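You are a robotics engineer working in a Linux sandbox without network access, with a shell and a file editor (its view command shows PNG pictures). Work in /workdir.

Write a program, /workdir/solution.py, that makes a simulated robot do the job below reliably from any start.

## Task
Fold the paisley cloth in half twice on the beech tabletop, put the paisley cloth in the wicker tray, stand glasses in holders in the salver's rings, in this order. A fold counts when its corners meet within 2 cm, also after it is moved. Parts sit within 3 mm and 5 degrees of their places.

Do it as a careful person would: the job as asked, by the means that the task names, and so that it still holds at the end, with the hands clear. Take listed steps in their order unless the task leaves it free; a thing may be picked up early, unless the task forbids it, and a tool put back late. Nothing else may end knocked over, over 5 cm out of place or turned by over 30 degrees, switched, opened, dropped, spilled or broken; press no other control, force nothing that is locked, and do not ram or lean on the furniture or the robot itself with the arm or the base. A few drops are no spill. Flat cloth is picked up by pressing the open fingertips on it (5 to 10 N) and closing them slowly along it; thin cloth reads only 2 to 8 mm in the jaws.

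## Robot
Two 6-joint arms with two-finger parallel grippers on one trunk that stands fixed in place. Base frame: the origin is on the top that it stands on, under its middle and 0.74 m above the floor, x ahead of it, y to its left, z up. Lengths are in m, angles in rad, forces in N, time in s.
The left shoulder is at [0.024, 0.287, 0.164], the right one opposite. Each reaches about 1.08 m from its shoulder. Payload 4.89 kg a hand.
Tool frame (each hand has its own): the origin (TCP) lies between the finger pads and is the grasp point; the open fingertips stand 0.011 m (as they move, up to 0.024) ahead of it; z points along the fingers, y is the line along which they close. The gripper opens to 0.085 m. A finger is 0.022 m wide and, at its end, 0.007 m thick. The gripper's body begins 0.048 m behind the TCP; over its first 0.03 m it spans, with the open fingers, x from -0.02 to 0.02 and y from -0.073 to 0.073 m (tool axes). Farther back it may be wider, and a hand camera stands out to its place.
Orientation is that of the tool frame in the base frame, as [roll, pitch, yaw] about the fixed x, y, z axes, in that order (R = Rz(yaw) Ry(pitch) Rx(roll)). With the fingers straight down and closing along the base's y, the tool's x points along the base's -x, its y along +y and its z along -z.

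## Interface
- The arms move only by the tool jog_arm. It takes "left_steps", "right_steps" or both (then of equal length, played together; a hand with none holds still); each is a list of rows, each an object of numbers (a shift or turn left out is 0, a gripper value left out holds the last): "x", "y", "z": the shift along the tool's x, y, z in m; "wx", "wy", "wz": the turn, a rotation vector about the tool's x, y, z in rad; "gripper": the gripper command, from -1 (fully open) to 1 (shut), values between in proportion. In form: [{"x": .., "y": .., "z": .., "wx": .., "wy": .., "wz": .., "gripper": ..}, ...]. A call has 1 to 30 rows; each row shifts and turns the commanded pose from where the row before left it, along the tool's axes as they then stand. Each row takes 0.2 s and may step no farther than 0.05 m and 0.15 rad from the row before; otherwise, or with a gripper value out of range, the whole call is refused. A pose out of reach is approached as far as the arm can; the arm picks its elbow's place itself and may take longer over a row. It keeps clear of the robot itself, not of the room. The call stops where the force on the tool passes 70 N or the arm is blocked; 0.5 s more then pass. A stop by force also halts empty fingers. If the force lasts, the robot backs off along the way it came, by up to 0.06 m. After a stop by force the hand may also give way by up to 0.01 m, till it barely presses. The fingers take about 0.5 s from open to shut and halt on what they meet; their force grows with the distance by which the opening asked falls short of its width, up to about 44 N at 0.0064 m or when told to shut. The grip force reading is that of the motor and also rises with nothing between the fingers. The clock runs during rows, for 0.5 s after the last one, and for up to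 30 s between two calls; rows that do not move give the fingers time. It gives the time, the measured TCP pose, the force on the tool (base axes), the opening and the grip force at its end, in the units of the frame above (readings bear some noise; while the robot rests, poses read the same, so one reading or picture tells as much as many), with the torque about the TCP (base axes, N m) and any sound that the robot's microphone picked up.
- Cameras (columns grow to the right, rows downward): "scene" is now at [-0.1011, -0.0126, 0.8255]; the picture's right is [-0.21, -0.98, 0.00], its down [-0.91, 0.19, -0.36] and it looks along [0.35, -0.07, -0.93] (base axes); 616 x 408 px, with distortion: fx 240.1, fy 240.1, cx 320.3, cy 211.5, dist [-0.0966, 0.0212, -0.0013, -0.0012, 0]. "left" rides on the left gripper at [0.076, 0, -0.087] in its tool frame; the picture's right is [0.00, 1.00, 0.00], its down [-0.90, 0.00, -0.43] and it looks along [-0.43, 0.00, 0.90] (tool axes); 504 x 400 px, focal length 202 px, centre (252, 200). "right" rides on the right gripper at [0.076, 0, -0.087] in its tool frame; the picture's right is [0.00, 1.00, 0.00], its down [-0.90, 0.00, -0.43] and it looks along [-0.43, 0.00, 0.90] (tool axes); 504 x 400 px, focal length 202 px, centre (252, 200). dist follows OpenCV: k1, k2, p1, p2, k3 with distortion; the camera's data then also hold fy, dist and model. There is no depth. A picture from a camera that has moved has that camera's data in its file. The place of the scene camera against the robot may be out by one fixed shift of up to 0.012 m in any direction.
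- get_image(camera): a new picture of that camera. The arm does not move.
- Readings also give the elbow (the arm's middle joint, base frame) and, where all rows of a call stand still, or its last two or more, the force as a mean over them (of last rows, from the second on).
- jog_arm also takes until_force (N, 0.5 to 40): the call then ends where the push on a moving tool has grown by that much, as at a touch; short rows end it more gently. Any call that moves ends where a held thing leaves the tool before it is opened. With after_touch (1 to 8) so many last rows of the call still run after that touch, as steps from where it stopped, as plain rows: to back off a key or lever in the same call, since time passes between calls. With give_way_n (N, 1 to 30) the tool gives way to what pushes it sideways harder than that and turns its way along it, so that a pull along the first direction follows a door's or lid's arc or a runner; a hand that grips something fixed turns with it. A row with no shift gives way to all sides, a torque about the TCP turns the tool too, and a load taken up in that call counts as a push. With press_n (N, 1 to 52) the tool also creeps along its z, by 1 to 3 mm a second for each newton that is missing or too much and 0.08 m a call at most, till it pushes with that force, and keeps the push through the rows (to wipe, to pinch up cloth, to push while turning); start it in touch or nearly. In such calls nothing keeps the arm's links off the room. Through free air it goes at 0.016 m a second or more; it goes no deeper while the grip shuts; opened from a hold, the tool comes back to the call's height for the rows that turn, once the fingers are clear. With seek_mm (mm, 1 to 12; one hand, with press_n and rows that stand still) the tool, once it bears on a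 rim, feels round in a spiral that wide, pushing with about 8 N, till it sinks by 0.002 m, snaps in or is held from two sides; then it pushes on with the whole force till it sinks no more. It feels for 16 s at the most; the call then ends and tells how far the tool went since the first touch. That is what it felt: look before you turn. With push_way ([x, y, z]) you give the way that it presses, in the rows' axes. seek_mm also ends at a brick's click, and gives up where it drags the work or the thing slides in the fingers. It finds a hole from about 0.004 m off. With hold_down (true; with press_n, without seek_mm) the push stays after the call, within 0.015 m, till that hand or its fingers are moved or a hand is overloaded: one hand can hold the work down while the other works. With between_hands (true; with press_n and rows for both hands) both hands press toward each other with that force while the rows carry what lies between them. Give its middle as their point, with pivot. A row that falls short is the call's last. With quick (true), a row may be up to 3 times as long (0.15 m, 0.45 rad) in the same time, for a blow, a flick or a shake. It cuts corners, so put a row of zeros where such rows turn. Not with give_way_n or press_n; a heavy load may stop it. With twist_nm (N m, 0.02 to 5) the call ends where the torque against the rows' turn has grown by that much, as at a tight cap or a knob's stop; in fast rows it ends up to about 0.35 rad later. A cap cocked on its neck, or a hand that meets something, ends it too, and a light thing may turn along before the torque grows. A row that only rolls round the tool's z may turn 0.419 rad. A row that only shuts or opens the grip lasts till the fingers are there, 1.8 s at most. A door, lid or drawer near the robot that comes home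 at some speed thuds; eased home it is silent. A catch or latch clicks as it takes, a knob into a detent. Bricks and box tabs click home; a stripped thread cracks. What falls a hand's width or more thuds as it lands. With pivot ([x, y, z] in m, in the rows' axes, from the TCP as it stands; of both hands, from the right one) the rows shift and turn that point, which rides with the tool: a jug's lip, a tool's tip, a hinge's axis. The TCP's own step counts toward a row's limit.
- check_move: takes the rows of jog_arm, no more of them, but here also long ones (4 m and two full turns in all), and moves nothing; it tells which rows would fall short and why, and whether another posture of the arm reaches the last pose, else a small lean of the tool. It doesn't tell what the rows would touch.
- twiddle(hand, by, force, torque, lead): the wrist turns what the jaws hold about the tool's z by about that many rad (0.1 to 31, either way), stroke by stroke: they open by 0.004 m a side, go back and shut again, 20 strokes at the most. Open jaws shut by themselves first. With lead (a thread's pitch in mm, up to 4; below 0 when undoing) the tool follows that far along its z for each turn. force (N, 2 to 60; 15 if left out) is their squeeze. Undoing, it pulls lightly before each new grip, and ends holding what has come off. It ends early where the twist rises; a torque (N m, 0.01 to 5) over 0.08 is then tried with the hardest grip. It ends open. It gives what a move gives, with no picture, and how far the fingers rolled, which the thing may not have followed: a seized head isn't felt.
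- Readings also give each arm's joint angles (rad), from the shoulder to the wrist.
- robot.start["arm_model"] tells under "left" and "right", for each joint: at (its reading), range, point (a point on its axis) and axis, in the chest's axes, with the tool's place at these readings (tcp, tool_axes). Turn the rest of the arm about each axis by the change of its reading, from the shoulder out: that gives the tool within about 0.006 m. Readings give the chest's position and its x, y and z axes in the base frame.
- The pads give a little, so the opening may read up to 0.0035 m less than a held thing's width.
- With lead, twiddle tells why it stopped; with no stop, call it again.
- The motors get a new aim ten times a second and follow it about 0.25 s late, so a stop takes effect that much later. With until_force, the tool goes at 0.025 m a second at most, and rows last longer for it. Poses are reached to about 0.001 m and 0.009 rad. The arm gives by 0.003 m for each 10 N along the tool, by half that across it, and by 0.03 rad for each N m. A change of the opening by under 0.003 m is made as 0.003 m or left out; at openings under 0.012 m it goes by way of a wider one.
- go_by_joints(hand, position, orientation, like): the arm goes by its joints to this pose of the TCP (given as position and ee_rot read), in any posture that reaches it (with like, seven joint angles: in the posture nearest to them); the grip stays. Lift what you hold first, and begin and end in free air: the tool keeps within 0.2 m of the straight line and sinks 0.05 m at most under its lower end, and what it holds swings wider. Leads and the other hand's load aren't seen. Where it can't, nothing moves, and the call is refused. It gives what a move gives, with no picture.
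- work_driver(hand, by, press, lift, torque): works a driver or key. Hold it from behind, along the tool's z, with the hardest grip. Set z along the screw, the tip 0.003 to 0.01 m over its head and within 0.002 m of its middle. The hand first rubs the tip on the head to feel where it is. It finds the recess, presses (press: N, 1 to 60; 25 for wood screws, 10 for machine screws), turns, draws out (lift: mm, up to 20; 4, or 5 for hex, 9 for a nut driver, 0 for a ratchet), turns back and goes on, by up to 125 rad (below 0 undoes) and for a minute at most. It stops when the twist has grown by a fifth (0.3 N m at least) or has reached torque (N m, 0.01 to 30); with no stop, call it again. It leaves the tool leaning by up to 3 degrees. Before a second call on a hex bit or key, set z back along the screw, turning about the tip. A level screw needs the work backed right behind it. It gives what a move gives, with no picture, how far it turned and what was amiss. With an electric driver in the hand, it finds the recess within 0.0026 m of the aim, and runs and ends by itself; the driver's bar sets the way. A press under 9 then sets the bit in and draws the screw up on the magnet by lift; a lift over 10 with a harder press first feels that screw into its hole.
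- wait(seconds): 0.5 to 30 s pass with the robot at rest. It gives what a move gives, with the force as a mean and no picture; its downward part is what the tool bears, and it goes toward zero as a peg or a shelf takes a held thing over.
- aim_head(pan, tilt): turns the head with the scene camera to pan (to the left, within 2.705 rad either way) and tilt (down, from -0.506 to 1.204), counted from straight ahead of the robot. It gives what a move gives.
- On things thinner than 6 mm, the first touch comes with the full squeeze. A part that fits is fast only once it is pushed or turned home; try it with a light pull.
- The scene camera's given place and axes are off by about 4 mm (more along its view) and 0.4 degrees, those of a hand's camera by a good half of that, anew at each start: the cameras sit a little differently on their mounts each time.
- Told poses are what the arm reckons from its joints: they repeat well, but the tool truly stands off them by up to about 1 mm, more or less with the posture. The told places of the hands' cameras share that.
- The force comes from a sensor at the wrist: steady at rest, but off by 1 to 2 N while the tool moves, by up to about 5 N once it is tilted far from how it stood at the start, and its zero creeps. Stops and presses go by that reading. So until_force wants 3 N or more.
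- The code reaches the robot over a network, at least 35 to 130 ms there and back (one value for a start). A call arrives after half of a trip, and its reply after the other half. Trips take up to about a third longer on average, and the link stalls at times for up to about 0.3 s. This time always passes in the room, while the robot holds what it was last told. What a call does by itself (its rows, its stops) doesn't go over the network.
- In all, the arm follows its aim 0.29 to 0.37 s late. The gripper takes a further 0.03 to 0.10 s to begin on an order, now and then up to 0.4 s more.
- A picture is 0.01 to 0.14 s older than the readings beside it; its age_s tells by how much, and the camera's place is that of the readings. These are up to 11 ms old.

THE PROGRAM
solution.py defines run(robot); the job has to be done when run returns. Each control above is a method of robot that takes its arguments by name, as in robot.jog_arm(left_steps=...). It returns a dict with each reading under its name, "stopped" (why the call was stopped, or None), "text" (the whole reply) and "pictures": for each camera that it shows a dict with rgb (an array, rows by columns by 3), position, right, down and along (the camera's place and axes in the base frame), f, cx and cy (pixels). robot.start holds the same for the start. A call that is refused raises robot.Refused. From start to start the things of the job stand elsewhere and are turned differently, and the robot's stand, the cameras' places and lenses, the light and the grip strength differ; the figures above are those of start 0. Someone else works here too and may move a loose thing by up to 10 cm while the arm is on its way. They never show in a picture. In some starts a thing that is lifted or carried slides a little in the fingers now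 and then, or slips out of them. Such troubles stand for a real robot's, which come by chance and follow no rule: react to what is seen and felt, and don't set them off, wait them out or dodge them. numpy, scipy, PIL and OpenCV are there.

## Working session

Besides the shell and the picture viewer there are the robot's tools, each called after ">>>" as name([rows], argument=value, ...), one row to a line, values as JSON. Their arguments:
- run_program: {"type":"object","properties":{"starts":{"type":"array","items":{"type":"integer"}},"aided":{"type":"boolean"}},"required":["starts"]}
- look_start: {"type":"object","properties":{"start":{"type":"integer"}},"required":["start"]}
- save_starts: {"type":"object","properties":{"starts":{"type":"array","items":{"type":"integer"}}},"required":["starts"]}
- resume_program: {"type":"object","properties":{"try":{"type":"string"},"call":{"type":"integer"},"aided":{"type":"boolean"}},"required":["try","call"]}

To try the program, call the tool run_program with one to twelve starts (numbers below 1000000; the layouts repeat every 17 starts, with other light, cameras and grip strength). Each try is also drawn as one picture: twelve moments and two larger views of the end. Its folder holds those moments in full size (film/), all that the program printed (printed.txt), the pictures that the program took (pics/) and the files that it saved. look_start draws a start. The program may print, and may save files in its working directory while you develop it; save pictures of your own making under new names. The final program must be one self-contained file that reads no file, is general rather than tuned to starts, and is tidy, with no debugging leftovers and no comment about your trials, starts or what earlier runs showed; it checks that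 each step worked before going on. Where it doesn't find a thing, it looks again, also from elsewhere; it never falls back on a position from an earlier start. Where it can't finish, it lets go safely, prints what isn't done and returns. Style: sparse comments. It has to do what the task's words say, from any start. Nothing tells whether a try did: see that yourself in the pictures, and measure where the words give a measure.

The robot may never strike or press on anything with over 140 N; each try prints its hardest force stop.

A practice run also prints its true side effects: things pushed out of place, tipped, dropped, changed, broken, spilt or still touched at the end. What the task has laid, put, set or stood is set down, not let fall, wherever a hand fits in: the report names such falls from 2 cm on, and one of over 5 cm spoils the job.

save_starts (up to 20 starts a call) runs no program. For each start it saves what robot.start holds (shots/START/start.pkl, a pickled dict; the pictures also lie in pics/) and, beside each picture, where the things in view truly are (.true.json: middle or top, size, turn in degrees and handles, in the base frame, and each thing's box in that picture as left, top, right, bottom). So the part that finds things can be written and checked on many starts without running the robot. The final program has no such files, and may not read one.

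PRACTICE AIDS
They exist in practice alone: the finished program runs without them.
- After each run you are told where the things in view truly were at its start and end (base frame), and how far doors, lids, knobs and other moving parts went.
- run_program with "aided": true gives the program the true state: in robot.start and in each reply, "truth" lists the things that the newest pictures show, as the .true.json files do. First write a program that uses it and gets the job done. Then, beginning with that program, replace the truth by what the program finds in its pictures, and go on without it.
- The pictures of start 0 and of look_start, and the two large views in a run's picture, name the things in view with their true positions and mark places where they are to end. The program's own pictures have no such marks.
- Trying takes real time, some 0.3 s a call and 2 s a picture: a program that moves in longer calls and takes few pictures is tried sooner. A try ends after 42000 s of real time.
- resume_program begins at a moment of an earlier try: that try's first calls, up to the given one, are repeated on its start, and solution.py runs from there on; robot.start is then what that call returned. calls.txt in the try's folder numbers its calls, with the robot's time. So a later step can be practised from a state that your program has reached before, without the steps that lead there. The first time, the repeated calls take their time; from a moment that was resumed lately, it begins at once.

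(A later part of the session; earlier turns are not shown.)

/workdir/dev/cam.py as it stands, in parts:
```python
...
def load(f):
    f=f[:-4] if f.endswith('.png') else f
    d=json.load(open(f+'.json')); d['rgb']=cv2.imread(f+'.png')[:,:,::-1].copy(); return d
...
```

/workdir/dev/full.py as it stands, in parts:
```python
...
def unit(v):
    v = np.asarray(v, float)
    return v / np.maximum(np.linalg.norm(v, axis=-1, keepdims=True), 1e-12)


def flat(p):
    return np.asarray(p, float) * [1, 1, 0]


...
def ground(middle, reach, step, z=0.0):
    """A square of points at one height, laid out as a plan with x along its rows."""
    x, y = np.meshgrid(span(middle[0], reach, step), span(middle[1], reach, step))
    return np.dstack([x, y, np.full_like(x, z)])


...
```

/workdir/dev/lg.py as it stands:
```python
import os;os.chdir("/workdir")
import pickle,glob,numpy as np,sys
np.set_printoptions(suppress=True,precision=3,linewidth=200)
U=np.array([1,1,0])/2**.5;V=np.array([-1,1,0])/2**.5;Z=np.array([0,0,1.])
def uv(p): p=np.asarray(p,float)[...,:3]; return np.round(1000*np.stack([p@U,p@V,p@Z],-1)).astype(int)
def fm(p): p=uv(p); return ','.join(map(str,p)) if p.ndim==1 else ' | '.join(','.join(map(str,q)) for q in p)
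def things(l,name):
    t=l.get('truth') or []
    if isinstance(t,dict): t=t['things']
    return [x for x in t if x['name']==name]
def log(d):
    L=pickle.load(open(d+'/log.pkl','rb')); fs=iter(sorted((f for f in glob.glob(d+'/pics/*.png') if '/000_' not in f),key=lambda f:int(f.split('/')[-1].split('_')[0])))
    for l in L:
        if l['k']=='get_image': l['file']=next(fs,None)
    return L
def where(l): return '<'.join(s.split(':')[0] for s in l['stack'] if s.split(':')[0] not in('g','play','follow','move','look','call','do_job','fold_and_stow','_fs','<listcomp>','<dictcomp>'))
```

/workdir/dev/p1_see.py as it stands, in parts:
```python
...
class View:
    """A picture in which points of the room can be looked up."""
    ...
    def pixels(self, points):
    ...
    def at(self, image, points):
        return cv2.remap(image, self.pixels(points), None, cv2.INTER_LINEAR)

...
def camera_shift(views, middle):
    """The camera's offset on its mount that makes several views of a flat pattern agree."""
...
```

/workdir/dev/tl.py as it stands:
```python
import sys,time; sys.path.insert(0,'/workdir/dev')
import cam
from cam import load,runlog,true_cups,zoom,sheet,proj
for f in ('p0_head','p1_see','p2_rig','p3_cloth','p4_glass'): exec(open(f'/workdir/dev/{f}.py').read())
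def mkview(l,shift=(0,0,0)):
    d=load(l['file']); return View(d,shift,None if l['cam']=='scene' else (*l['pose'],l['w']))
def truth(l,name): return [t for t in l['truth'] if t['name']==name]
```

View /workdir/dev/m.png

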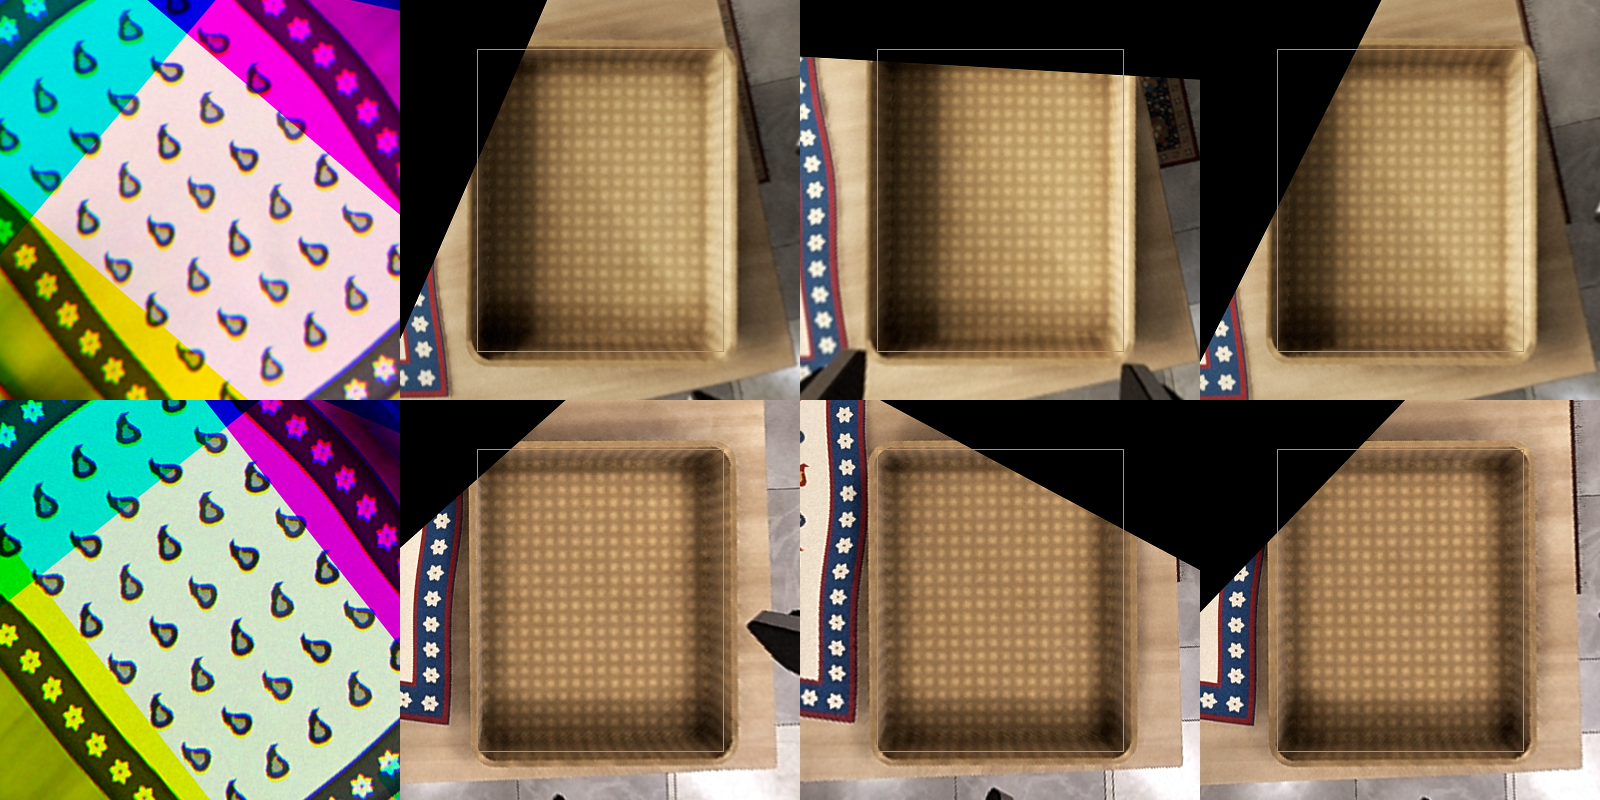

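```bash
cd /workdir && cat >> dev/lg.py <<'E'
def views(L,pred,shift=True):
    from tl import View,load,Rotation
    st={}; out=[]
    for l in L:
        st.update(l)
        if l['k']=='get_image' and pred(l):
            h=l['kw']['camera']
            out.append(View(load(l['file'])) if h=='scene' else View(load(l['file']),l['shift'][h]*shift,(np.array(st[h+'_position']),Rotation.from_euler('xyz',st[h+'_ee_rot']).as_matrix(),st[h+'_grip_width'])))
    return out
E
cat > dev/t16.py <<'E'
from tl import *
import lg,pickle
from scipy.optimize import least_squares
SH=pickle.load(open('dev/sh012.pkl','rb'))
for s in (0,2,3,4,8,12,13):
    L=lg.log(f'runs/014_start{s}'); vs=lg.views(L,lambda l:'calibrate' in lg.where(l))[:3]
    c=flat([t for l in L for t in lg.things(l,'paisley cloth')][0]['centre'])
    plan = ground(c, 0.08, 0.002, 0.001); plan = plan[np.min([v.at(v.clear, plan) for v in vs], 0) > 0.99]
    def res(x):
        x=np.r_[x,np.zeros(6-len(x))]; seen=[]
        for v in vs:
            p=(plan-v.origin-x[:3]@v.axes/1000)@Rotation.from_rotvec(x[3:]@v.axes/1000).as_matrix()+v.origin
            from scipy.ndimage import map_coordinates
            q=v.pixels(p); seen.append(map_coordinates(v.grey,[q[:,1],q[:,0]],order=1))
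        seen=np.array(seen); seen=unit(seen-seen.mean(-1,keepdims=True)); return (seen-seen.mean(0)).ravel()
    o=[]
    for x0 in (np.full(3,.5),np.full(6,.5)):
        r=least_squares(res,x0,diff_step=0.05,x_scale=1.0); o+= [np.round(r.x,1),round(1-2*r.cost/3,3)]
    print(s,*o,np.round(1000*SH[s],1) if s in SH else '',np.round(1000*camera_shift(vs,c)[0],1))
E
python3 dev/t16.py
```

```text
0 [-1.5  0.1 -2.1] 0.994 [-0.9 -0.1 -2.4 -1.3 -1.4 -2. ] 0.994 [-1.3  0.9 -2.9] [-1.5  0.2 -2.1]
2 [-0.1 -0.1 -2.9] 0.993 [-0.8  0.4 -2.4  3.1  0.6  4.8] 0.995 [-0.4  0.2 -2.9] [-0.1 -0.1 -3. ]
3 [ 0.8  1.1 -0.1] 0.641 [ 0.7  1.4 -0.3  0.5  0.4  0.6] 0.669  [ 0.9  2.6 -2.5]
4 [0.4 0.7 0.6] 0.721 [ 0.2  1.3 -0.3  0.5  0.3  0.6] 0.761 [0.7 0.7 2.8] [ 0.   2.5 -2.4]
8 [2.9 0.9 0.3] 0.698 [1.5 0.9 0.2 0.  0.7 0.6] 0.696 [2.7 0.7 2. ] [ 2.7  1.8 -1.5]
12 [-1.5 -0.1  0.7] 0.831 [-1.6 -0.1  0.7  0.2 -0.7  2.5] 0.822 [-1.5  0.3  0.5] [-1.6  0.1  0.1]
13 [1.4 0.6 0.4] 0.731 [1.2 0.7 0.3 0.5 0.6 0.9] 0.755 [ 0.8  1.  -0.2] [ 1.4  0.9 -0.8]
```

```bash
cd /workdir && ls dev runs && cat dev/p0_head.py dev/p1_see.py
```

```text
dev:
a.png
a1.py
a2.py
a3.py
build.sh
cam.py
crop.py
e.py
ed.py
full.py
g0.py
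g1.py
g2.py
lg.py
lib0.py
m.png
m0.png
m1.png
mont.py
only_glass.py
p0_head.py
p1_see.py
p2_rig.py
p3_cloth.py
p4_glass.py
p5_run.py
sh012.pkl
summ.py
t1.py
t10.py
t11.py
t12.py
t13.py
t14.py
t15.py
t16.py
t2.py
t3.py
t4.py
t5.py
t6.py
t7.py
t8.py
t9.py
tl.py
wrap.py

runs:
002_start1
003_start0
004_start5
005_start13
005_start14
005_start5
005_start6
006_start13
006_start14
007_start13
007_start14
008_start13
008_start14
008_start15
008_start3
008_start5
008_start7
009_start1
009_start13
009_start2
009_start3
009_start4
009_start5
009_start6
009_start7
010_start13
010_start3
010_start4
010_start5
010_start6
010_start7
011_start4
011_start5
012_start0
012_start1
012_start10
012_start11
012_start12
012_start13
012_start2
012_start4
012_start8
013_start1
013_start4
014_start0
014_start12
014_start13
014_start2
014_start3
014_start4
014_start5
014_start8
"""Fold the cloth twice, lay it in the tray, then stand the glasses in holders in the salver's rings."""
from dataclasses import dataclass, replace
from functools import cached_property

import cv2
import numpy as np
from scipy.spatial.transform import Rotation

X, Y, Z = np.eye(3)
SIDE = {'left': 1, 'right': -1}

CLOTH = (0.30, 0.40)
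BORDER = 0.038
TRAY = (0.222, 0.272, 0.035)
RINGS, RING_PITCH = 3, 0.075
RING_FLOOR, RING_WALL = 0.004, 0.007
HOLDER_FLOOR = 0.008
RIM = 0.0226
HEIGHT = {'holder': 0.041, 'glass': 0.077}
PROFILE = {'holder': [0.0226] * 6, 'glass': [0.0228, 0.0211, 0.0197, 0.0189, 0.0188, 0.0188]}
HANDLE = np.array([(26, -3), (30, -2), (34, -1), (38, -2), (42, -3), (45, -7), (46, -12), (45, -17), (42, -22),
                   (38, -26), (33, -28)]) / 1000

WIDE_OPEN = 0.085
CAMERA = np.array([0.076, 0, -0.087])
WRIST_OFFSET = 0.134
TRAVEL_HEIGHT = 0.15
WORK_MIDDLE = np.array([0.4, 0, 0])
PARK_BEARING = {'left': np.radians(110), 'right': np.radians(-143)}

CLOTH_HELD = 0.0013
PRESS, DRAG_PRESS = 7, 5
PINCH_OPEN, PINCH_DEPTH, PINCH_SIDE = 0.046, 0.015, 0.02
LAND_SHORT = {'left': 0.021, 'right': 0.025, 'clamp': 0.003}
LAND_INSIDE = {'left': 0.008, 'right': 0.014}
OVERHANG = 0.033
CLAMP_TILT = np.radians(70)
GRASP_OPEN = 0.064
CUP_SEEN, CUP_SURE = 0.5, 0.72


class Trouble(Exception):
    """A step did not work."""


# ---------------------------------------------------------------- geometry

def unit(v):
    v = np.asarray(v, float)
    return v / np.maximum(np.linalg.norm(v, axis=-1, keepdims=True), 1e-12)


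def flat(p):
    return np.asarray(p, float) * [1, 1, 0]


def apart(p, q):
    return np.linalg.norm(flat(np.subtract(p, q)), axis=-1)


def heading(v):
    return np.arctan2(v[1], v[0])


def wrap(angle):
    return (angle + np.pi) % (2 * np.pi) - np.pi


def toward(angle):
    return np.stack([np.cos(angle), np.sin(angle), np.zeros_like(angle)], -1)


def turn(axis, angle):
    return Rotation.from_rotvec(unit(axis) * angle).as_matrix()


def swing(a, b):
    """The shortest rotation that takes direction a to direction b."""
    return Rotation.align_vectors([b], [a])[0].as_matrix()


def down(yaw, lean=0.0):
    """Fingers down with the camera toward yaw; the wrist leans that way by lean."""
    x = toward(yaw)
    return np.column_stack([x, np.cross(x, Z), -Z]) @ turn(Y, -lean)


def grid(*ranges):
    return np.stack(np.meshgrid(*ranges, indexing='ij'), -1).reshape(-1, len(ranges))


def span(middle, reach, step):
    return middle + np.arange(-reach, reach + step / 2, step)


def ground(middle, reach, step, z=0.0):
    """A square of points at one height, laid out as a plan with x along its rows."""
    x, y = np.meshgrid(span(middle[0], reach, step), span(middle[1], reach, step))
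    return np.dstack([x, y, np.full_like(x, z)])


def extreme(points, direction):
    along = points @ unit(direction)
    return points[along > along.max() - 0.0015].mean(0)


def chain(points):
    return np.stack([points[..., :-1, :], points[..., 1:, :]], -2)


def circle(radius, count):
    return radius * toward(np.linspace(0, 2 * np.pi, count + 1))


# ---------------------------------------------------------------- pictures

class View:
    """A picture in which points of the room can be looked up."""

    def __init__(self, picture, shift=(0, 0, 0), hand=None):
        self.picture = picture
        self.axes = np.array([picture[k] for k in ('right', 'down', 'along')], float)
        self.origin = np.array(picture['position']) + np.asarray(shift) @ self.axes
        self.rgb = np.asarray(picture['rgb'], np.float32)
        self.clear = self.past_fingers(*hand) if hand else np.ones(self.rgb.shape[:2], np.float32)

    def past_fingers(self, tcp, axes, opening):
        p = self.picture
        row, col = np.indices(self.rgb.shape[:2]) + 0.5
        rays = np.dstack([(col - p['cx']) / p['f'], (row - p['cy']) / p['f'], np.ones_like(col)]) @ self.axes @ axes
        eye = (np.array(p['position']) - tcp) @ axes
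        hidden = np.zeros(col.shape, bool)
        for face in (0.013, 0.0, -0.013):
            hit = eye + rays * ((face - eye[0]) / np.minimum(rays[..., :1], -1e-6))
            gap = opening / 2 - 0.003 - 0.6 * np.maximum(-0.025 - hit[..., 2], 0)
            hidden |= (hit[..., 2] < fingertip(opening) + 0.004) & (abs(hit[..., 1]) > gap) | (hit[..., 2] < -0.042)
        return np.float32(~hidden)

    def pixels(self, points):
        p = self.picture
        q = (points - self.origin) @ self.axes.T
        depth = np.maximum(q[..., 2], 1e-3)
        x, y = np.clip(q[..., 0] / depth, -2, 2), np.clip(q[..., 1] / depth, -2, 2)
        if 'dist' in p:
            k1, k2, p1, p2, k3 = p['dist']
            r = x * x + y * y
            g = 1 + r * (k1 + r * (k2 + r * k3))
            x, y = x * g + 2 * p1 * x * y + p2 * (r + 2 * x * x), y * g + p1 * (r + 2 * y * y) + 2 * p2 * x * y
        return np.stack([p['cx'] + p['f'] * x, p['cy'] + p.get('fy', p['f']) * y], -1).astype(np.float32) - 0.5

    def at(self, image, points):
        return cv2.remap(image, self.pixels(points), None, cv2.INTER_LINEAR)

    @cached_property
    def edges(self):
        return np.dstack([edge_field(self.rgb) * self.clear[..., None], self.clear])

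    @cached_property
    def grey(self):
        return cv2.GaussianBlur(np.log(self.rgb + 25).mean(2), None, 1.0)

    @cached_property
    def ruby(self):
        r, g, b = cv2.split(cv2.GaussianBlur(np.log(self.rgb + 8), None, 1.0))
        return np.clip((r + b - 2 * g - 0.05) / 0.15, 0, 1) * np.clip((r - b) / 0.1, 0, 1) * self.clear

    @cached_property
    def sheen(self):
        """Channels in which silver and gold stand out."""
        r, g, b = cv2.split(cv2.GaussianBlur(np.log(self.rgb + 20), None, 0.6))
        return {'holder': b, 'glass': 1.5 * (g - b)}

    @cached_property
    def dyed(self):
        """The blue and the red of the cloth's border."""
        r, g, b = cv2.split(cv2.GaussianBlur(np.log(self.rgb + 8), None, 0.5))
        return np.clip(np.maximum((b - g - 0.1) / 0.25, (r - g - 0.45) / 0.4), 0, 1) * self.clear

    def across(self, image, strokes):
        """An image's values on each stroke and just to either side of it."""
        ends = self.pixels(strokes)
        middle, run = ends.mean(-2), unit(ends[..., 1, :] - ends[..., 0, :])
        reach = np.maximum(1.8, 0.0025 * self.picture['f'] / np.linalg.norm(strokes[:, :1, 0] - self.origin, axis=-1))
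        side = np.float32(run[..., ::-1] * [1, -1] * reach[..., None])
        return [cv2.remap(image, middle + k * side, None, cv2.INTER_LINEAR) for k in (0, 1, -1)]

    def agreement(self, strokes):
        """How well an edge runs along each stroke, and whether that stroke is in sight."""
        ends = self.pixels(strokes)
        dx, dy = np.moveaxis(ends[..., 1, :] - ends[..., 0, :], -1, 0)
        cos, sin, seen = np.moveaxis(cv2.remap(self.edges, ends.mean(-2), None, cv2.INTER_LINEAR), -1, 0)
        return (cos * (dx * dx - dy * dy) + 2 * sin * dx * dy) / (dx * dx + dy * dy + 1e-9), seen


def edge_field(rgb):
    """Edge direction as a doubled angle, fading out with contrast."""
    smooth = cv2.GaussianBlur(np.log(rgb + 25), None, 0.7)
    gx, gy = (cv2.Sobel(smooth, -1, *order, scale=1 / 8) for order in ((1, 0), (0, 1)))
    tensor = np.dstack([(gy * gy - gx * gx).mean(2), -2 * (gx * gy).mean(2), (gx * gx + gy * gy).mean(2)])
    tensor = cv2.GaussianBlur(tensor, None, 0.8)
    strength = tensor[..., 2:] + 1e-9
    return tensor[..., :2] / (strength + 0.04 * np.sqrt(strength))


def fingertip(opening):
    return np.interp(opening, [0, 0.02, 0.04, 0.06, 0.085], [0.0245, 0.0242, 0.0228, 0.019, 0.011])


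def in_parts(score, poses):
    return np.concatenate([score(part) for part in np.array_split(poses, len(poses) // 4000 + 1)])


def match(views, model, poses):
    """How far the views confirm a model's outline, for each pose: 0 is chance, 1 a perfect drawing."""
    total = sight = 0
    for view in views:
        agree, shown = view.agreement(model(poses, view.origin))
        total, sight = total + (agree - 0.15 * shown).mean(1), sight + shown.mean(1)
    return total / np.maximum(sight, 0.75)


def refine(score, pose, spread, rounds=14):
    """Cross-entropy search for the best pose near a guess."""
    noise = np.random.default_rng(0).normal(size=(rounds, 240, len(pose)))
    pose, spread = np.array(pose, float), np.array(spread, float)
    shape = np.eye(len(pose))
    for step in noise:
        offsets = step @ np.linalg.cholesky(shape).T
        best = offsets[np.argsort(-score(pose + offsets * spread))[:24]]
        pose = pose + best.mean(0) * spread
        shape = 0.3 * shape + 0.7 * best.T @ best / len(best)
    return pose, float(score(pose[None])[0])


def peaks(poses, scores, count, spacing):
    found = []
    for _ in range(count):
        k = np.argmax(scores)
        found.append(poses[k])
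        scores = np.where(apart(poses[:, :3], poses[k, :3]) < spacing, -9, scores)
    return found


def rigid(strokes):
    """Model of a thing that stands level; its pose is x, y, z, yaw."""
    def model(poses, eye):
        x = toward(poses[:, 3])
        axes = np.stack([x, np.cross(Z, x), np.broadcast_to(Z, x.shape)], 1)
        placed = strokes.reshape(-1, 3) @ axes + poses[:, None, :3]
        return placed.reshape(len(poses), -1, 2, 3)
    return model


def search(views, outline, middle, reach, count=5):
    """Likely poses of a level thing with this outline, from plans of the table."""
    step = 0.004
    half = int(np.linalg.norm(outline, axis=-1).max() / step) + 1
    plan = ground(middle, reach + half * step, step, outline[..., 2].mean())
    shown = [cv2.erode(view.at(view.clear, plan), np.ones((5, 5))) for view in views]
    field = sum(edge_field(view.at(view.rgb, plan)) * seen[..., None] for view, seen in zip(views, shown))
    field = field / np.maximum(sum(shown), 1)[..., None]
    yaws, scores = np.radians(np.arange(0, 180, 2)), []
    for yaw in yaws:
        strokes = outline @ turn(Z, yaw).T
        angle = 2 * heading((strokes[:, 1] - strokes[:, 0]).T)
        col, row = np.round(strokes.mean(1)[:, :2] / step).astype(int).T + half
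        kernel = np.zeros((2 * half + 1, 2 * half + 1, 2), np.float32)
        np.add.at(kernel, (row, col), toward(angle)[:, :2])
        scores.append(sum(cv2.filter2D(field[..., k], -1, kernel[..., k]) for k in (0, 1))[half:-half, half:-half])
    poses = np.c_[flat(plan[half:-half, half:-half]).reshape(-1, 3), yaws[np.argmax(scores, 0).ravel()]]
    return peaks(poses, np.max(scores, 0).ravel(), count, 0.05)


def fit_level(views, model, pose, spread=0.004):
    return refine(lambda poses: match(views, model, poses), pose, [spread, spread, 0, 8 * spread], 10)


def oval(a, b, power, count):
    ray = toward(np.linspace(0, 2 * np.pi, count + 1))
    return ray * [a, b, 0] / (abs(ray) ** power).sum(1, keepdims=True) ** (1 / power)


def frame(length, width, z, gap=0.01):
    """Strokes along the sides of a rectangle, short of its corners."""
    sides = []
    for along, across, half, offset in ((X, Y, length / 2, width / 2), (Y, X, width / 2, length / 2)):
        run = np.linspace(gap - half, half - gap, int(half / 0.005))[:, None] * along + z * Z
        sides += [chain(run + offset * across), chain(run - offset * across)]
    return np.concatenate(sides)


def ring_row(radius, z, count):
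    return np.concatenate([chain(circle(radius, count) + [k * RING_PITCH, 0, z]) for k in (-1, 0, 1)])


CLOTH_OUTLINE = np.concatenate([frame(*CLOTH, 0), frame(CLOTH[0] - 2 * BORDER, CLOTH[1] - 2 * BORDER, 0)])
TRAY_OUTLINE = frame(*TRAY, 0.018)
SALVER_EDGE = chain(oval(0.119, 0.0524, 3.0, 36) + 0.008 * Z)
SALVER_OUTLINE = np.concatenate([ring_row(0.027, 0.008, 16), SALVER_EDGE])
RING_MIDDLES, RING_SPOKES, SALVER_RIM = rigid(ring_row(0, 0, 24)), rigid(ring_row(1, 0, 24)), rigid(SALVER_EDGE)


def salver_model(poses, eye):
    """A ring shows the foot of its wall on one side and the top on the other."""
    middle = RING_MIDDLES(poses, eye)
    spoke = RING_SPOKES(poses, eye) - middle
    near = ((eye - middle) * spoke).sum(-1, keepdims=True).mean(-2, keepdims=True) > 0.026
    outer = middle + 0.0286 * spoke + np.where(near, RING_FLOOR, 0.0113) * Z
    inner = middle + 0.0242 * spoke + np.where(near, 0.008, RING_FLOOR) * Z
    return np.concatenate([outer, inner, SALVER_RIM(poses, eye)], 1)


LEVEL_THINGS = {'cloth': (CLOTH_OUTLINE, rigid(CLOTH_OUTLINE), 0.3), 'tray': (TRAY_OUTLINE, rigid(TRAY_OUTLINE), 0.4),
                'salver': (SALVER_OUTLINE, salver_model, 0.23)}


def best_level(views, name, near):
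    """The best pose of a level thing within a hand's breadth of a rough one, and its score."""
    outline, model, _ = LEVEL_THINGS[name]
    return max((fit_level(views, model, pose) for pose in [near, *search(views, outline, near, 0.12, 2)]), key=lambda fit: fit[1])


def cup_outline(kind, poses, eye):
    """Rim and silhouette of a cup posed by the middle of its rim and its axis, and how much wall shows."""
    top, axis = poses[:, None, :3], unit(poses[:, None, 3:6])
    sight = eye - top
    sight = sight - axis * (sight * axis).sum(-1, keepdims=True)
    distance = np.linalg.norm(sight, axis=-1, keepdims=True) + 1e-9
    x = sight / distance
    y = np.cross(axis, x)
    graze = np.arccos(np.minimum(RIM / distance, 1))

    def around(depth, radius, angle):
        return chain(top - depth * axis + radius * (np.cos(angle) * x + np.sin(angle) * y))
    depth, radius = np.linspace(0.004, HEIGHT[kind], 6)[:, None], np.array(PROFILE[kind])[:, None]
    wall = [around(depth, radius, graze), around(depth[-1], radius[-1], graze * np.linspace(1, -1, 7)[:, None]),
            around(depth[::-1], radius[::-1], -graze)]
    rim = around(0, radius[0], np.linspace(0, 2 * np.pi, 25)[:, None])
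    return rim, np.concatenate(wall, 1), np.clip(distance[:, 0, 0] / RIM - 1.2, 0, 1)


@dataclass
class Cup:
    kind: str
    top: np.ndarray
    axis: np.ndarray
    score: float
    views: list
    handle: np.ndarray = None

    @property
    def foot(self):
        return self.top - HEIGHT[self.kind] * self.axis

    @property
    def middle(self):
        return (self.top + self.foot) / 2

    @property
    def tilt(self):
        return np.degrees(np.arccos(np.clip(self.axis[2], -1, 1)))


def cup_score(views, kind, poses):
    """Evidence for a cup: a thin shining rim, the edges of its wall, and ruby inside only if it is a glass."""
    total = sight = 0
    body = poses[:, None, :3] - unit(poses[:, None, 3:6]) * np.linspace(0.1, 0.5, 4)[:, None] * HEIGHT[kind]
    for view in views:
        rim, wall, sideways = cup_outline(kind, poses, view.origin)
        agree, shown = view.agreement(rim)
        here, one, other = view.across(view.sheen[kind], rim)
        rise = np.stack([here - one, here - other])
        score = (0.2 * agree + shown * (rise / (abs(rise) + 0.12)).mean(0)).mean(1)
        score += 0.25 * sideways * (view.agreement(wall)[0].mean(1) - 0.15)
        ruby = view.at(view.ruby, body).mean(1)
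        if kind == 'glass':
            _, one, other = view.across(view.ruby, wall)
            score += 0.4 * sideways * (abs((one - other).mean(1)) - 0.2)
            ruby = view.at(view.clear, body).mean(1) - ruby
        total, sight = total + score - 0.4 * ruby, sight + shown.mean(1)
    return total / np.maximum(sight, 0.75)


def resting_score(views, kind, poses):
    """A cup that is not held has its lowest point near the table."""
    rise = poses[:, 5]
    slant = np.sqrt(np.maximum(1 - rise ** 2, 0))
    lowest = poses[:, 2] - np.maximum(HEIGHT[kind] * rise + PROFILE[kind][-1] * slant, RIM * slant)
    highest = np.where(rise > 0.99, RING_FLOOR + HOLDER_FLOOR, 0.004)
    return cup_score(views, kind, poses) - 30 * np.maximum(np.maximum(-lowest, lowest - highest) - 0.001, 0)


def fit_cup(views, kind, top, axis):
    sides = np.linalg.svd(axis[None])[2][1:]

    def fit(start, rock):
        def poses(x):
            return np.c_[x[:, :3], unit(axis + x[:, 3:] @ sides)]
        best, score = refine(lambda x: resting_score(views, kind, poses(x)), np.r_[start, 0, 0], [0.003] * 3 + [rock] * 2)
        return Cup(kind, best[:3], poses(best[None])[0, 3:], score, views)
    straight = fit(top, 0)
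    rocked = fit(straight.top, 0.18)
    return rocked if axis[2] < 0.99 or rocked.score > straight.score + 0.17 else straight


def find_cups(views, kind, middle, reach, lying=False, count=7):
    """Candidates for cups of one kind that stand, or lie, within reach of a point."""
    places = ground(middle, reach, 0.004, RIM) if lying else ground(middle, reach, 0.003, HEIGHT[kind] + 0.006)
    if lying and kind == 'glass':
        places = places[np.max([view.at(view.ruby, places) for view in views], 0) > 0.7]
    axes = toward(np.radians(np.arange(0, 360, 12))) if lying else Z[None]
    places, axes = np.broadcast_arrays(places.reshape(-1, 1, 3), axes)
    poses = np.dstack([places + lying * axes * HEIGHT[kind] / 2, axes]).reshape(-1, 6)
    if not len(poses):
        return []
    scores = in_parts(lambda part: cup_score(views, kind, part), poses)
    return [fit_cup(views, kind, pose[:3], pose[3:]) for pose in peaks(poses, scores, count, 0.02)]


def distinct(cups):
    kept = []
    for cup in sorted(cups, key=lambda c: -c.score):
        alike = sum(other.kind == cup.kind for other in kept)
        if cup.score > CUP_SEEN and alike < RINGS and all(apart(cup.middle, other.middle) > 0.035 for other in kept):
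            kept.append(cup)
    return kept


def handle_line(cup, sides):
    return cup.top + HANDLE[:, :1] * sides[..., None, :] + HANDLE[:, 1:] * cup.axis


def find_handle(cup):
    sides = toward(np.radians(np.arange(0, 360, 3))) @ swing(Z, cup.axis).T
    strokes, score = chain(handle_line(cup, sides)), 0
    for view in cup.views:
        agree, shown = view.agreement(strokes)
        here, one, other = view.across(view.grey, strokes)
        ridge = abs(2 * here - one - other) - abs(one - other)
        score = score + (agree + shown * np.tanh(ridge / 0.2)).mean(1)
    return sides[np.argmax(score)]


def fit_held(view, cup, axes):
    """Where a cup sits between the jaws; it can only have slid and rocked in their plane."""
    def poses(x):
        axis = np.cos(x[:, 3:]) * cup.axis + np.sin(x[:, 3:]) * np.cross(axes[:, 1], cup.axis)
        return np.c_[cup.top + x[:, :3] @ axes.T, axis]

    def score(x):
        return cup_score([view], cup.kind, poses(x)) - np.linalg.norm(x * [2, 10, 2, 0.2], axis=1)
    trials = grid(span(0, 0.016, 0.002), [0], span(0.006, 0.016, 0.002), span(0, 0.6, 0.1))
    best, found = refine(score, trials[np.argmax(score(trials))], [0.0015, 0.001, 0.0015, 0.06])
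    top, axis = np.split(poses(best[None])[0], 2)
    return replace(cup, top=top, axis=axis, score=found)


def camera_shift(views, middle):
    """The camera's offset on its mount that makes several views of a flat pattern agree."""
    plan = ground(middle, 0.08, 0.004, 0.001)
    plan = plan[np.min([view.at(view.clear, plan) for view in views], 0) > 0.99]

    def score(shifts):
        seen = np.array([view.at(view.grey, plan - (shifts @ view.axes)[:, None]) for view in views])
        return (unit(seen - seen.mean(-1, keepdims=True)).mean(0) ** 2).sum(-1)
    return refine(score, np.zeros(3), [0.003] * 3)


def table_edge(views, start, outward):
    """A point of the nearest strong straight edge beyond start, its outward normal and its contrast."""
    def score(lines):
        normal = toward(heading(outward) + lines[:, 1:])
        points = start + lines[:, :1, None] * normal + span(0, 0.13, 0.01)[:, None] * np.cross(Z, normal)
        contrast = []
        for view in views:
            inside, outside = (np.log(view.at(view.rgb, points + k * normal) + 25) for k in (-0.003, 0.003))
            bare = 1 - np.max([view.at(view.dyed, points + k * normal) for k in (-0.003, 0.003)], 0)
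            contrast.append((bare * view.at(view.clear, points) * np.tanh(np.linalg.norm(inside - outside, axis=-1))).mean(1))
        return np.min(contrast, 0)
    lines = grid(span(0.1, 0.12, 0.002), span(0, 0.35, 0.0125))
    (offset, angle), contrast = refine(score, lines[np.argmax(score(lines))], [0.001, 0.01], 6)
    normal = toward(heading(outward) + angle)
    return start + offset * normal, normal, contrast


def cloth_print(view, middle, reach):
    """Points of the cloth's starred border, and of the cream field of its top layer."""
    plan = ground(middle, reach, 0.001, 0.003)
    dyed = np.uint8(view.at(view.dyed, plan) > 0.5)
    dyed = cv2.morphologyEx(cv2.morphologyEx(dyed, cv2.MORPH_CLOSE, np.ones((3, 3))), cv2.MORPH_OPEN, np.ones((3, 3)))
    contours, tree = cv2.findContours(dyed, cv2.RETR_CCOMP, cv2.CHAIN_APPROX_NONE)
    stars = [parent for contour, (*_, parent) in zip(contours, tree[0] if contours else [])
             if parent >= 0 and 60 < cv2.contourArea(contour) < 350]
    bands = [contours[k] for k in set(stars) if stars.count(k) > 1]
    if not bands:
        raise Trouble('the cloth is not where it was')
    border = np.concatenate(bands)
    inside = cv2.fillConvexPoly(np.zeros_like(dyed), cv2.convexHull(border), 1) & (1 - dyed)
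    inside = cv2.morphologyEx(inside & (view.at(view.clear, plan) > 0.99), cv2.MORPH_OPEN, np.ones((3, 3)))
    _, labels, stats, _ = cv2.connectedComponentsWithStats(inside, connectivity=4)
    field = plan[labels == 1 + np.argmax(stats[1:, cv2.CC_STAT_AREA])]
    return flat(plan[border[:, 0, 1], border[:, 0, 0]]), flat(field)
```

```bash
cd /workdir && cat dev/p2_rig.py
```

```text
# ---------------------------------------------------------------- motion

@dataclass
class Pose:
    tcp: np.ndarray
    axes: np.ndarray
    opening: float = None

    @property
    def tip(self):
        return self.tcp + fingertip(0) * self.axes[:, 2]

    def moved(self, by, opening=None):
        return Pose(self.tcp + by, self.axes, opening)


def by_tip(tip, axes, opening=None):
    return Pose(tip - fingertip(0) * axes[:, 2], axes, opening)


def jaws(opening):
    return {'gripper': float(np.clip(1 - 2 * opening / WIDE_OPEN, -1, 1))}


class Rig:
    """The robot, moved by poses in the base frame."""

    def __init__(self, robot):
        self.robot, self.state = robot, robot.start
        self.base = {hand: flat(robot.start['arm_model'][hand]['point'][0]) for hand in SIDE}
        self.shift = {hand: np.zeros(3) for hand in SIDE}

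    def pose(self, hand):
        axes = Rotation.from_euler('xyz', self.state[f'{hand}_ee_rot']).as_matrix()
        return Pose(np.array(self.state[f'{hand}_position']), axes)

    def opening(self, hand):
        return self.state[f'{hand}_grip_width']

    def look(self, camera, masked=True):
        picture = self.robot.get_image(camera=camera)['pictures'][camera]
        if camera not in SIDE:
            return View(picture)
        pose = self.pose(camera)
        return View(picture, self.shift[camera], (pose.tcp, pose.axes, self.opening(camera)) if masked else None)

    def rows(self, ways, step, angle):
        here, rows = [self.pose(hand) for hand in ways], {f'{hand}_steps': [] for hand in ways}
        for goals in zip(*ways.values()):
            legs = [(goal.tcp - pose.tcp, Rotation.from_matrix(pose.axes.T @ goal.axes).as_rotvec())
                    for pose, goal in zip(here, goals)]
            count = 1 + int(max(max(np.linalg.norm(run) / step, np.linalg.norm(spin) / angle) for run, spin in legs))
            for steps, pose, goal, (run, spin) in zip(rows.values(), here, goals, legs):
                for k in range(count):
                    row = np.r_[run @ pose.axes @ Rotation.from_rotvec(spin * k / count).as_matrix(), spin] / count
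                    steps.append(dict(zip(('x', 'y', 'z', 'wx', 'wy', 'wz'), row.tolist())))
                    steps[-1].update({} if goal.opening is None else jaws(goal.opening))
            here = goals
        return rows

    def play(self, rows, **options):
        """Runs rows; tells whether a touch that was asked for ended them."""
        for k in range(0, len(next(iter(rows.values()))), 30):
            self.state = self.robot.jog_arm(**{name: steps[k:k + 30] for name, steps in rows.items()}, **options)
            stop = self.state['stopped']
            if stop and 'until_force' in options and 'as much as was asked' in stop:
                return True
            if stop:
                raise Trouble(f'a move was stopped: {stop}')
        return False

    def follow(self, ways, step=0.045, **options):
        touched = self.play(self.rows(ways, step, 0.14), **options)
        misses = [np.linalg.norm(self.pose(hand).tcp - way[-1].tcp) for hand, way in ways.items()]
        if not touched and 'press_n' not in options and max(misses) > 0.008:
            raise Trouble('an arm fell short of its goal')
        return touched

    def move(self, hand, *poses, **options):
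        return self.follow({hand: poses}, **options)

    def grip(self, hands, openings, **options):
        self.play({f'{hand}_steps': [jaws(opening) for opening in openings] for hand in hands}, **options)

    def reaches(self, ways):
        try:
            return 'every row is in reach' in self.robot.check_move(**self.rows(ways, 0.3, 1.0))['text']
        except self.robot.Refused:
            return False

    def arm_heading(self, hand, bearing, radius):
        return bearing + SIDE[hand] * np.arcsin(min(WRIST_OFFSET / radius, 1))

    def route(self, hand, goal, height=TRAVEL_HEIGHT, start=None, count=None):
        """Way points up, round the arm's base and down, with the wrist's roll kept inside its range."""
        def polar(pose):
            arm, tilt = flat(pose.tcp) - self.base[hand], Rotation.from_matrix(swing(-Z, pose.axes[:, 2]))
            bearing, radius = heading(arm), np.linalg.norm(arm)
            roll = heading(tilt.inv().apply(pose.axes[:, 0])) - self.arm_heading(hand, bearing, radius)
            return np.r_[bearing, radius, max(pose.tcp[2], height), roll % (2 * np.pi), tilt.as_rotvec()]

        def pose_at(bearing, radius, z, roll, *tilt):
            axes = Rotation.from_rotvec(tilt).as_matrix() @ down(roll + self.arm_heading(hand, bearing, radius))
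            return Pose(self.base[hand] + radius * toward(bearing) + z * Z, axes)
        a, b = polar(start or self.pose(hand)), polar(goal)
        count = count or 1 + int(max(abs(b[0] - a[0]) / 0.4, abs(b[3] - a[3]) / 0.95))
        way = [pose_at(*point) for point in np.linspace(a, b, count + 1)]
        way[-1].opening = goal.opening
        return way + [goal]

    def travel(self, goals):
        self.follow({hand: self.route(hand, goal, count=6 if len(goals) > 1 else None) for hand, goal in goals.items()})

    def park(self, *hands):
        places = {hand: self.base[hand] + 0.36 * toward(PARK_BEARING[hand]) + 0.3 * Z for hand in hands}
        self.travel({hand: Pose(places[hand], down(PARK_BEARING[hand] + np.pi), WIDE_OPEN) for hand in hands})

    def look_down(self, hand, point, height, yaw):
        """A picture from that height straight above a point, with the camera toward yaw if the arm can do it."""
        for rise in (0, 0.06):
            for swerve in (0, 0.4, -0.4, 0.9, -0.9, 1.6, -1.6, np.pi):
                axes = down(yaw + swerve)
                goal = Pose(flat(point) + (height + rise) * Z - axes @ CAMERA, axes, WIDE_OPEN)
                way = self.route(hand, goal)
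                if self.reaches({hand: way}):
                    self.move(hand, *way, goal)
                    return self.look(hand)
        raise Trouble(f'the {hand} hand cannot get a view of the place')

    def calibrate(self, hand, middle):
        """Learns how the hand's camera sits from three views of the flat cloth."""
        bearing = heading(middle - self.base[hand])
        for _ in range(3):
            self.shift[hand] = np.zeros(3)
            views = [self.look_down(hand, middle + aside * toward(bearing + roll + np.pi / 2), 0.26, bearing + roll)
                     for roll, aside in ((np.pi, 0.1), (np.pi / 2, 0), (-np.pi / 2, 0))]
            shift, agreement = camera_shift(views, middle)
            if agreement > 0.85:
                self.shift[hand] = shift
                return

    def let_go(self, hand):
        """Lowers what the hand holds until it rests, frees it and rises."""
        width = self.opening(hand)
        if self.state[f'{hand}_finger_force'] > 5 and width > CLOTH_HELD:
            pose = self.pose(hand)
            self.move(hand, pose.moved(min(0.016 - pose.tip[2], 0) * Z), until_force=4)
        pose = self.pose(hand)
        self.move(hand, pose.moved(0, width + 0.016), pose, pose.moved(max(TRAVEL_HEIGHT - pose.tcp[2], 0) * Z), step=0.03)


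def overviews(rig, hand):
    """Ever more laborious ways to see the table."""
    yield [rig.look('scene')]
    for spot in (WORK_MIDDLE + 0.2 * toward(angle) for angle in np.radians([0, -100, 100])):
        try:
            yield [rig.look_down(hand, spot, 0.5, yaw) for yaw in (np.pi, np.pi / 2)]
        except Trouble:
            continue


def locate(rig, hand, name, guess=None, avoid=()):
    """The pose of the cloth, tray or salver, confirmed from near by."""
    outline, model, least = LEVEL_THINGS[name]

    def guesses():
        if guess is not None:
            yield guess
        for views in overviews(rig, hand):
            poses = search(views, outline, WORK_MIDDLE, 0.55, 8)
            yield from [pose for pose in poses if all(apart(pose[:3], other[:3]) > 0.2 for other in avoid)][:2]
    for rough in guesses():
        bearing = heading(rough[:3] - rig.base[hand])
        try:
            views = [rig.look_down(hand, rough[:3] + 0.04 * toward(yaw), 0.28, yaw) for yaw in bearing + np.radians([200, 130])]
        except Trouble:
            continue
        pose, score = best_level(views, name, rough)
        if score > least:
            return pose
    raise Trouble(f'the {name} was not found')
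```

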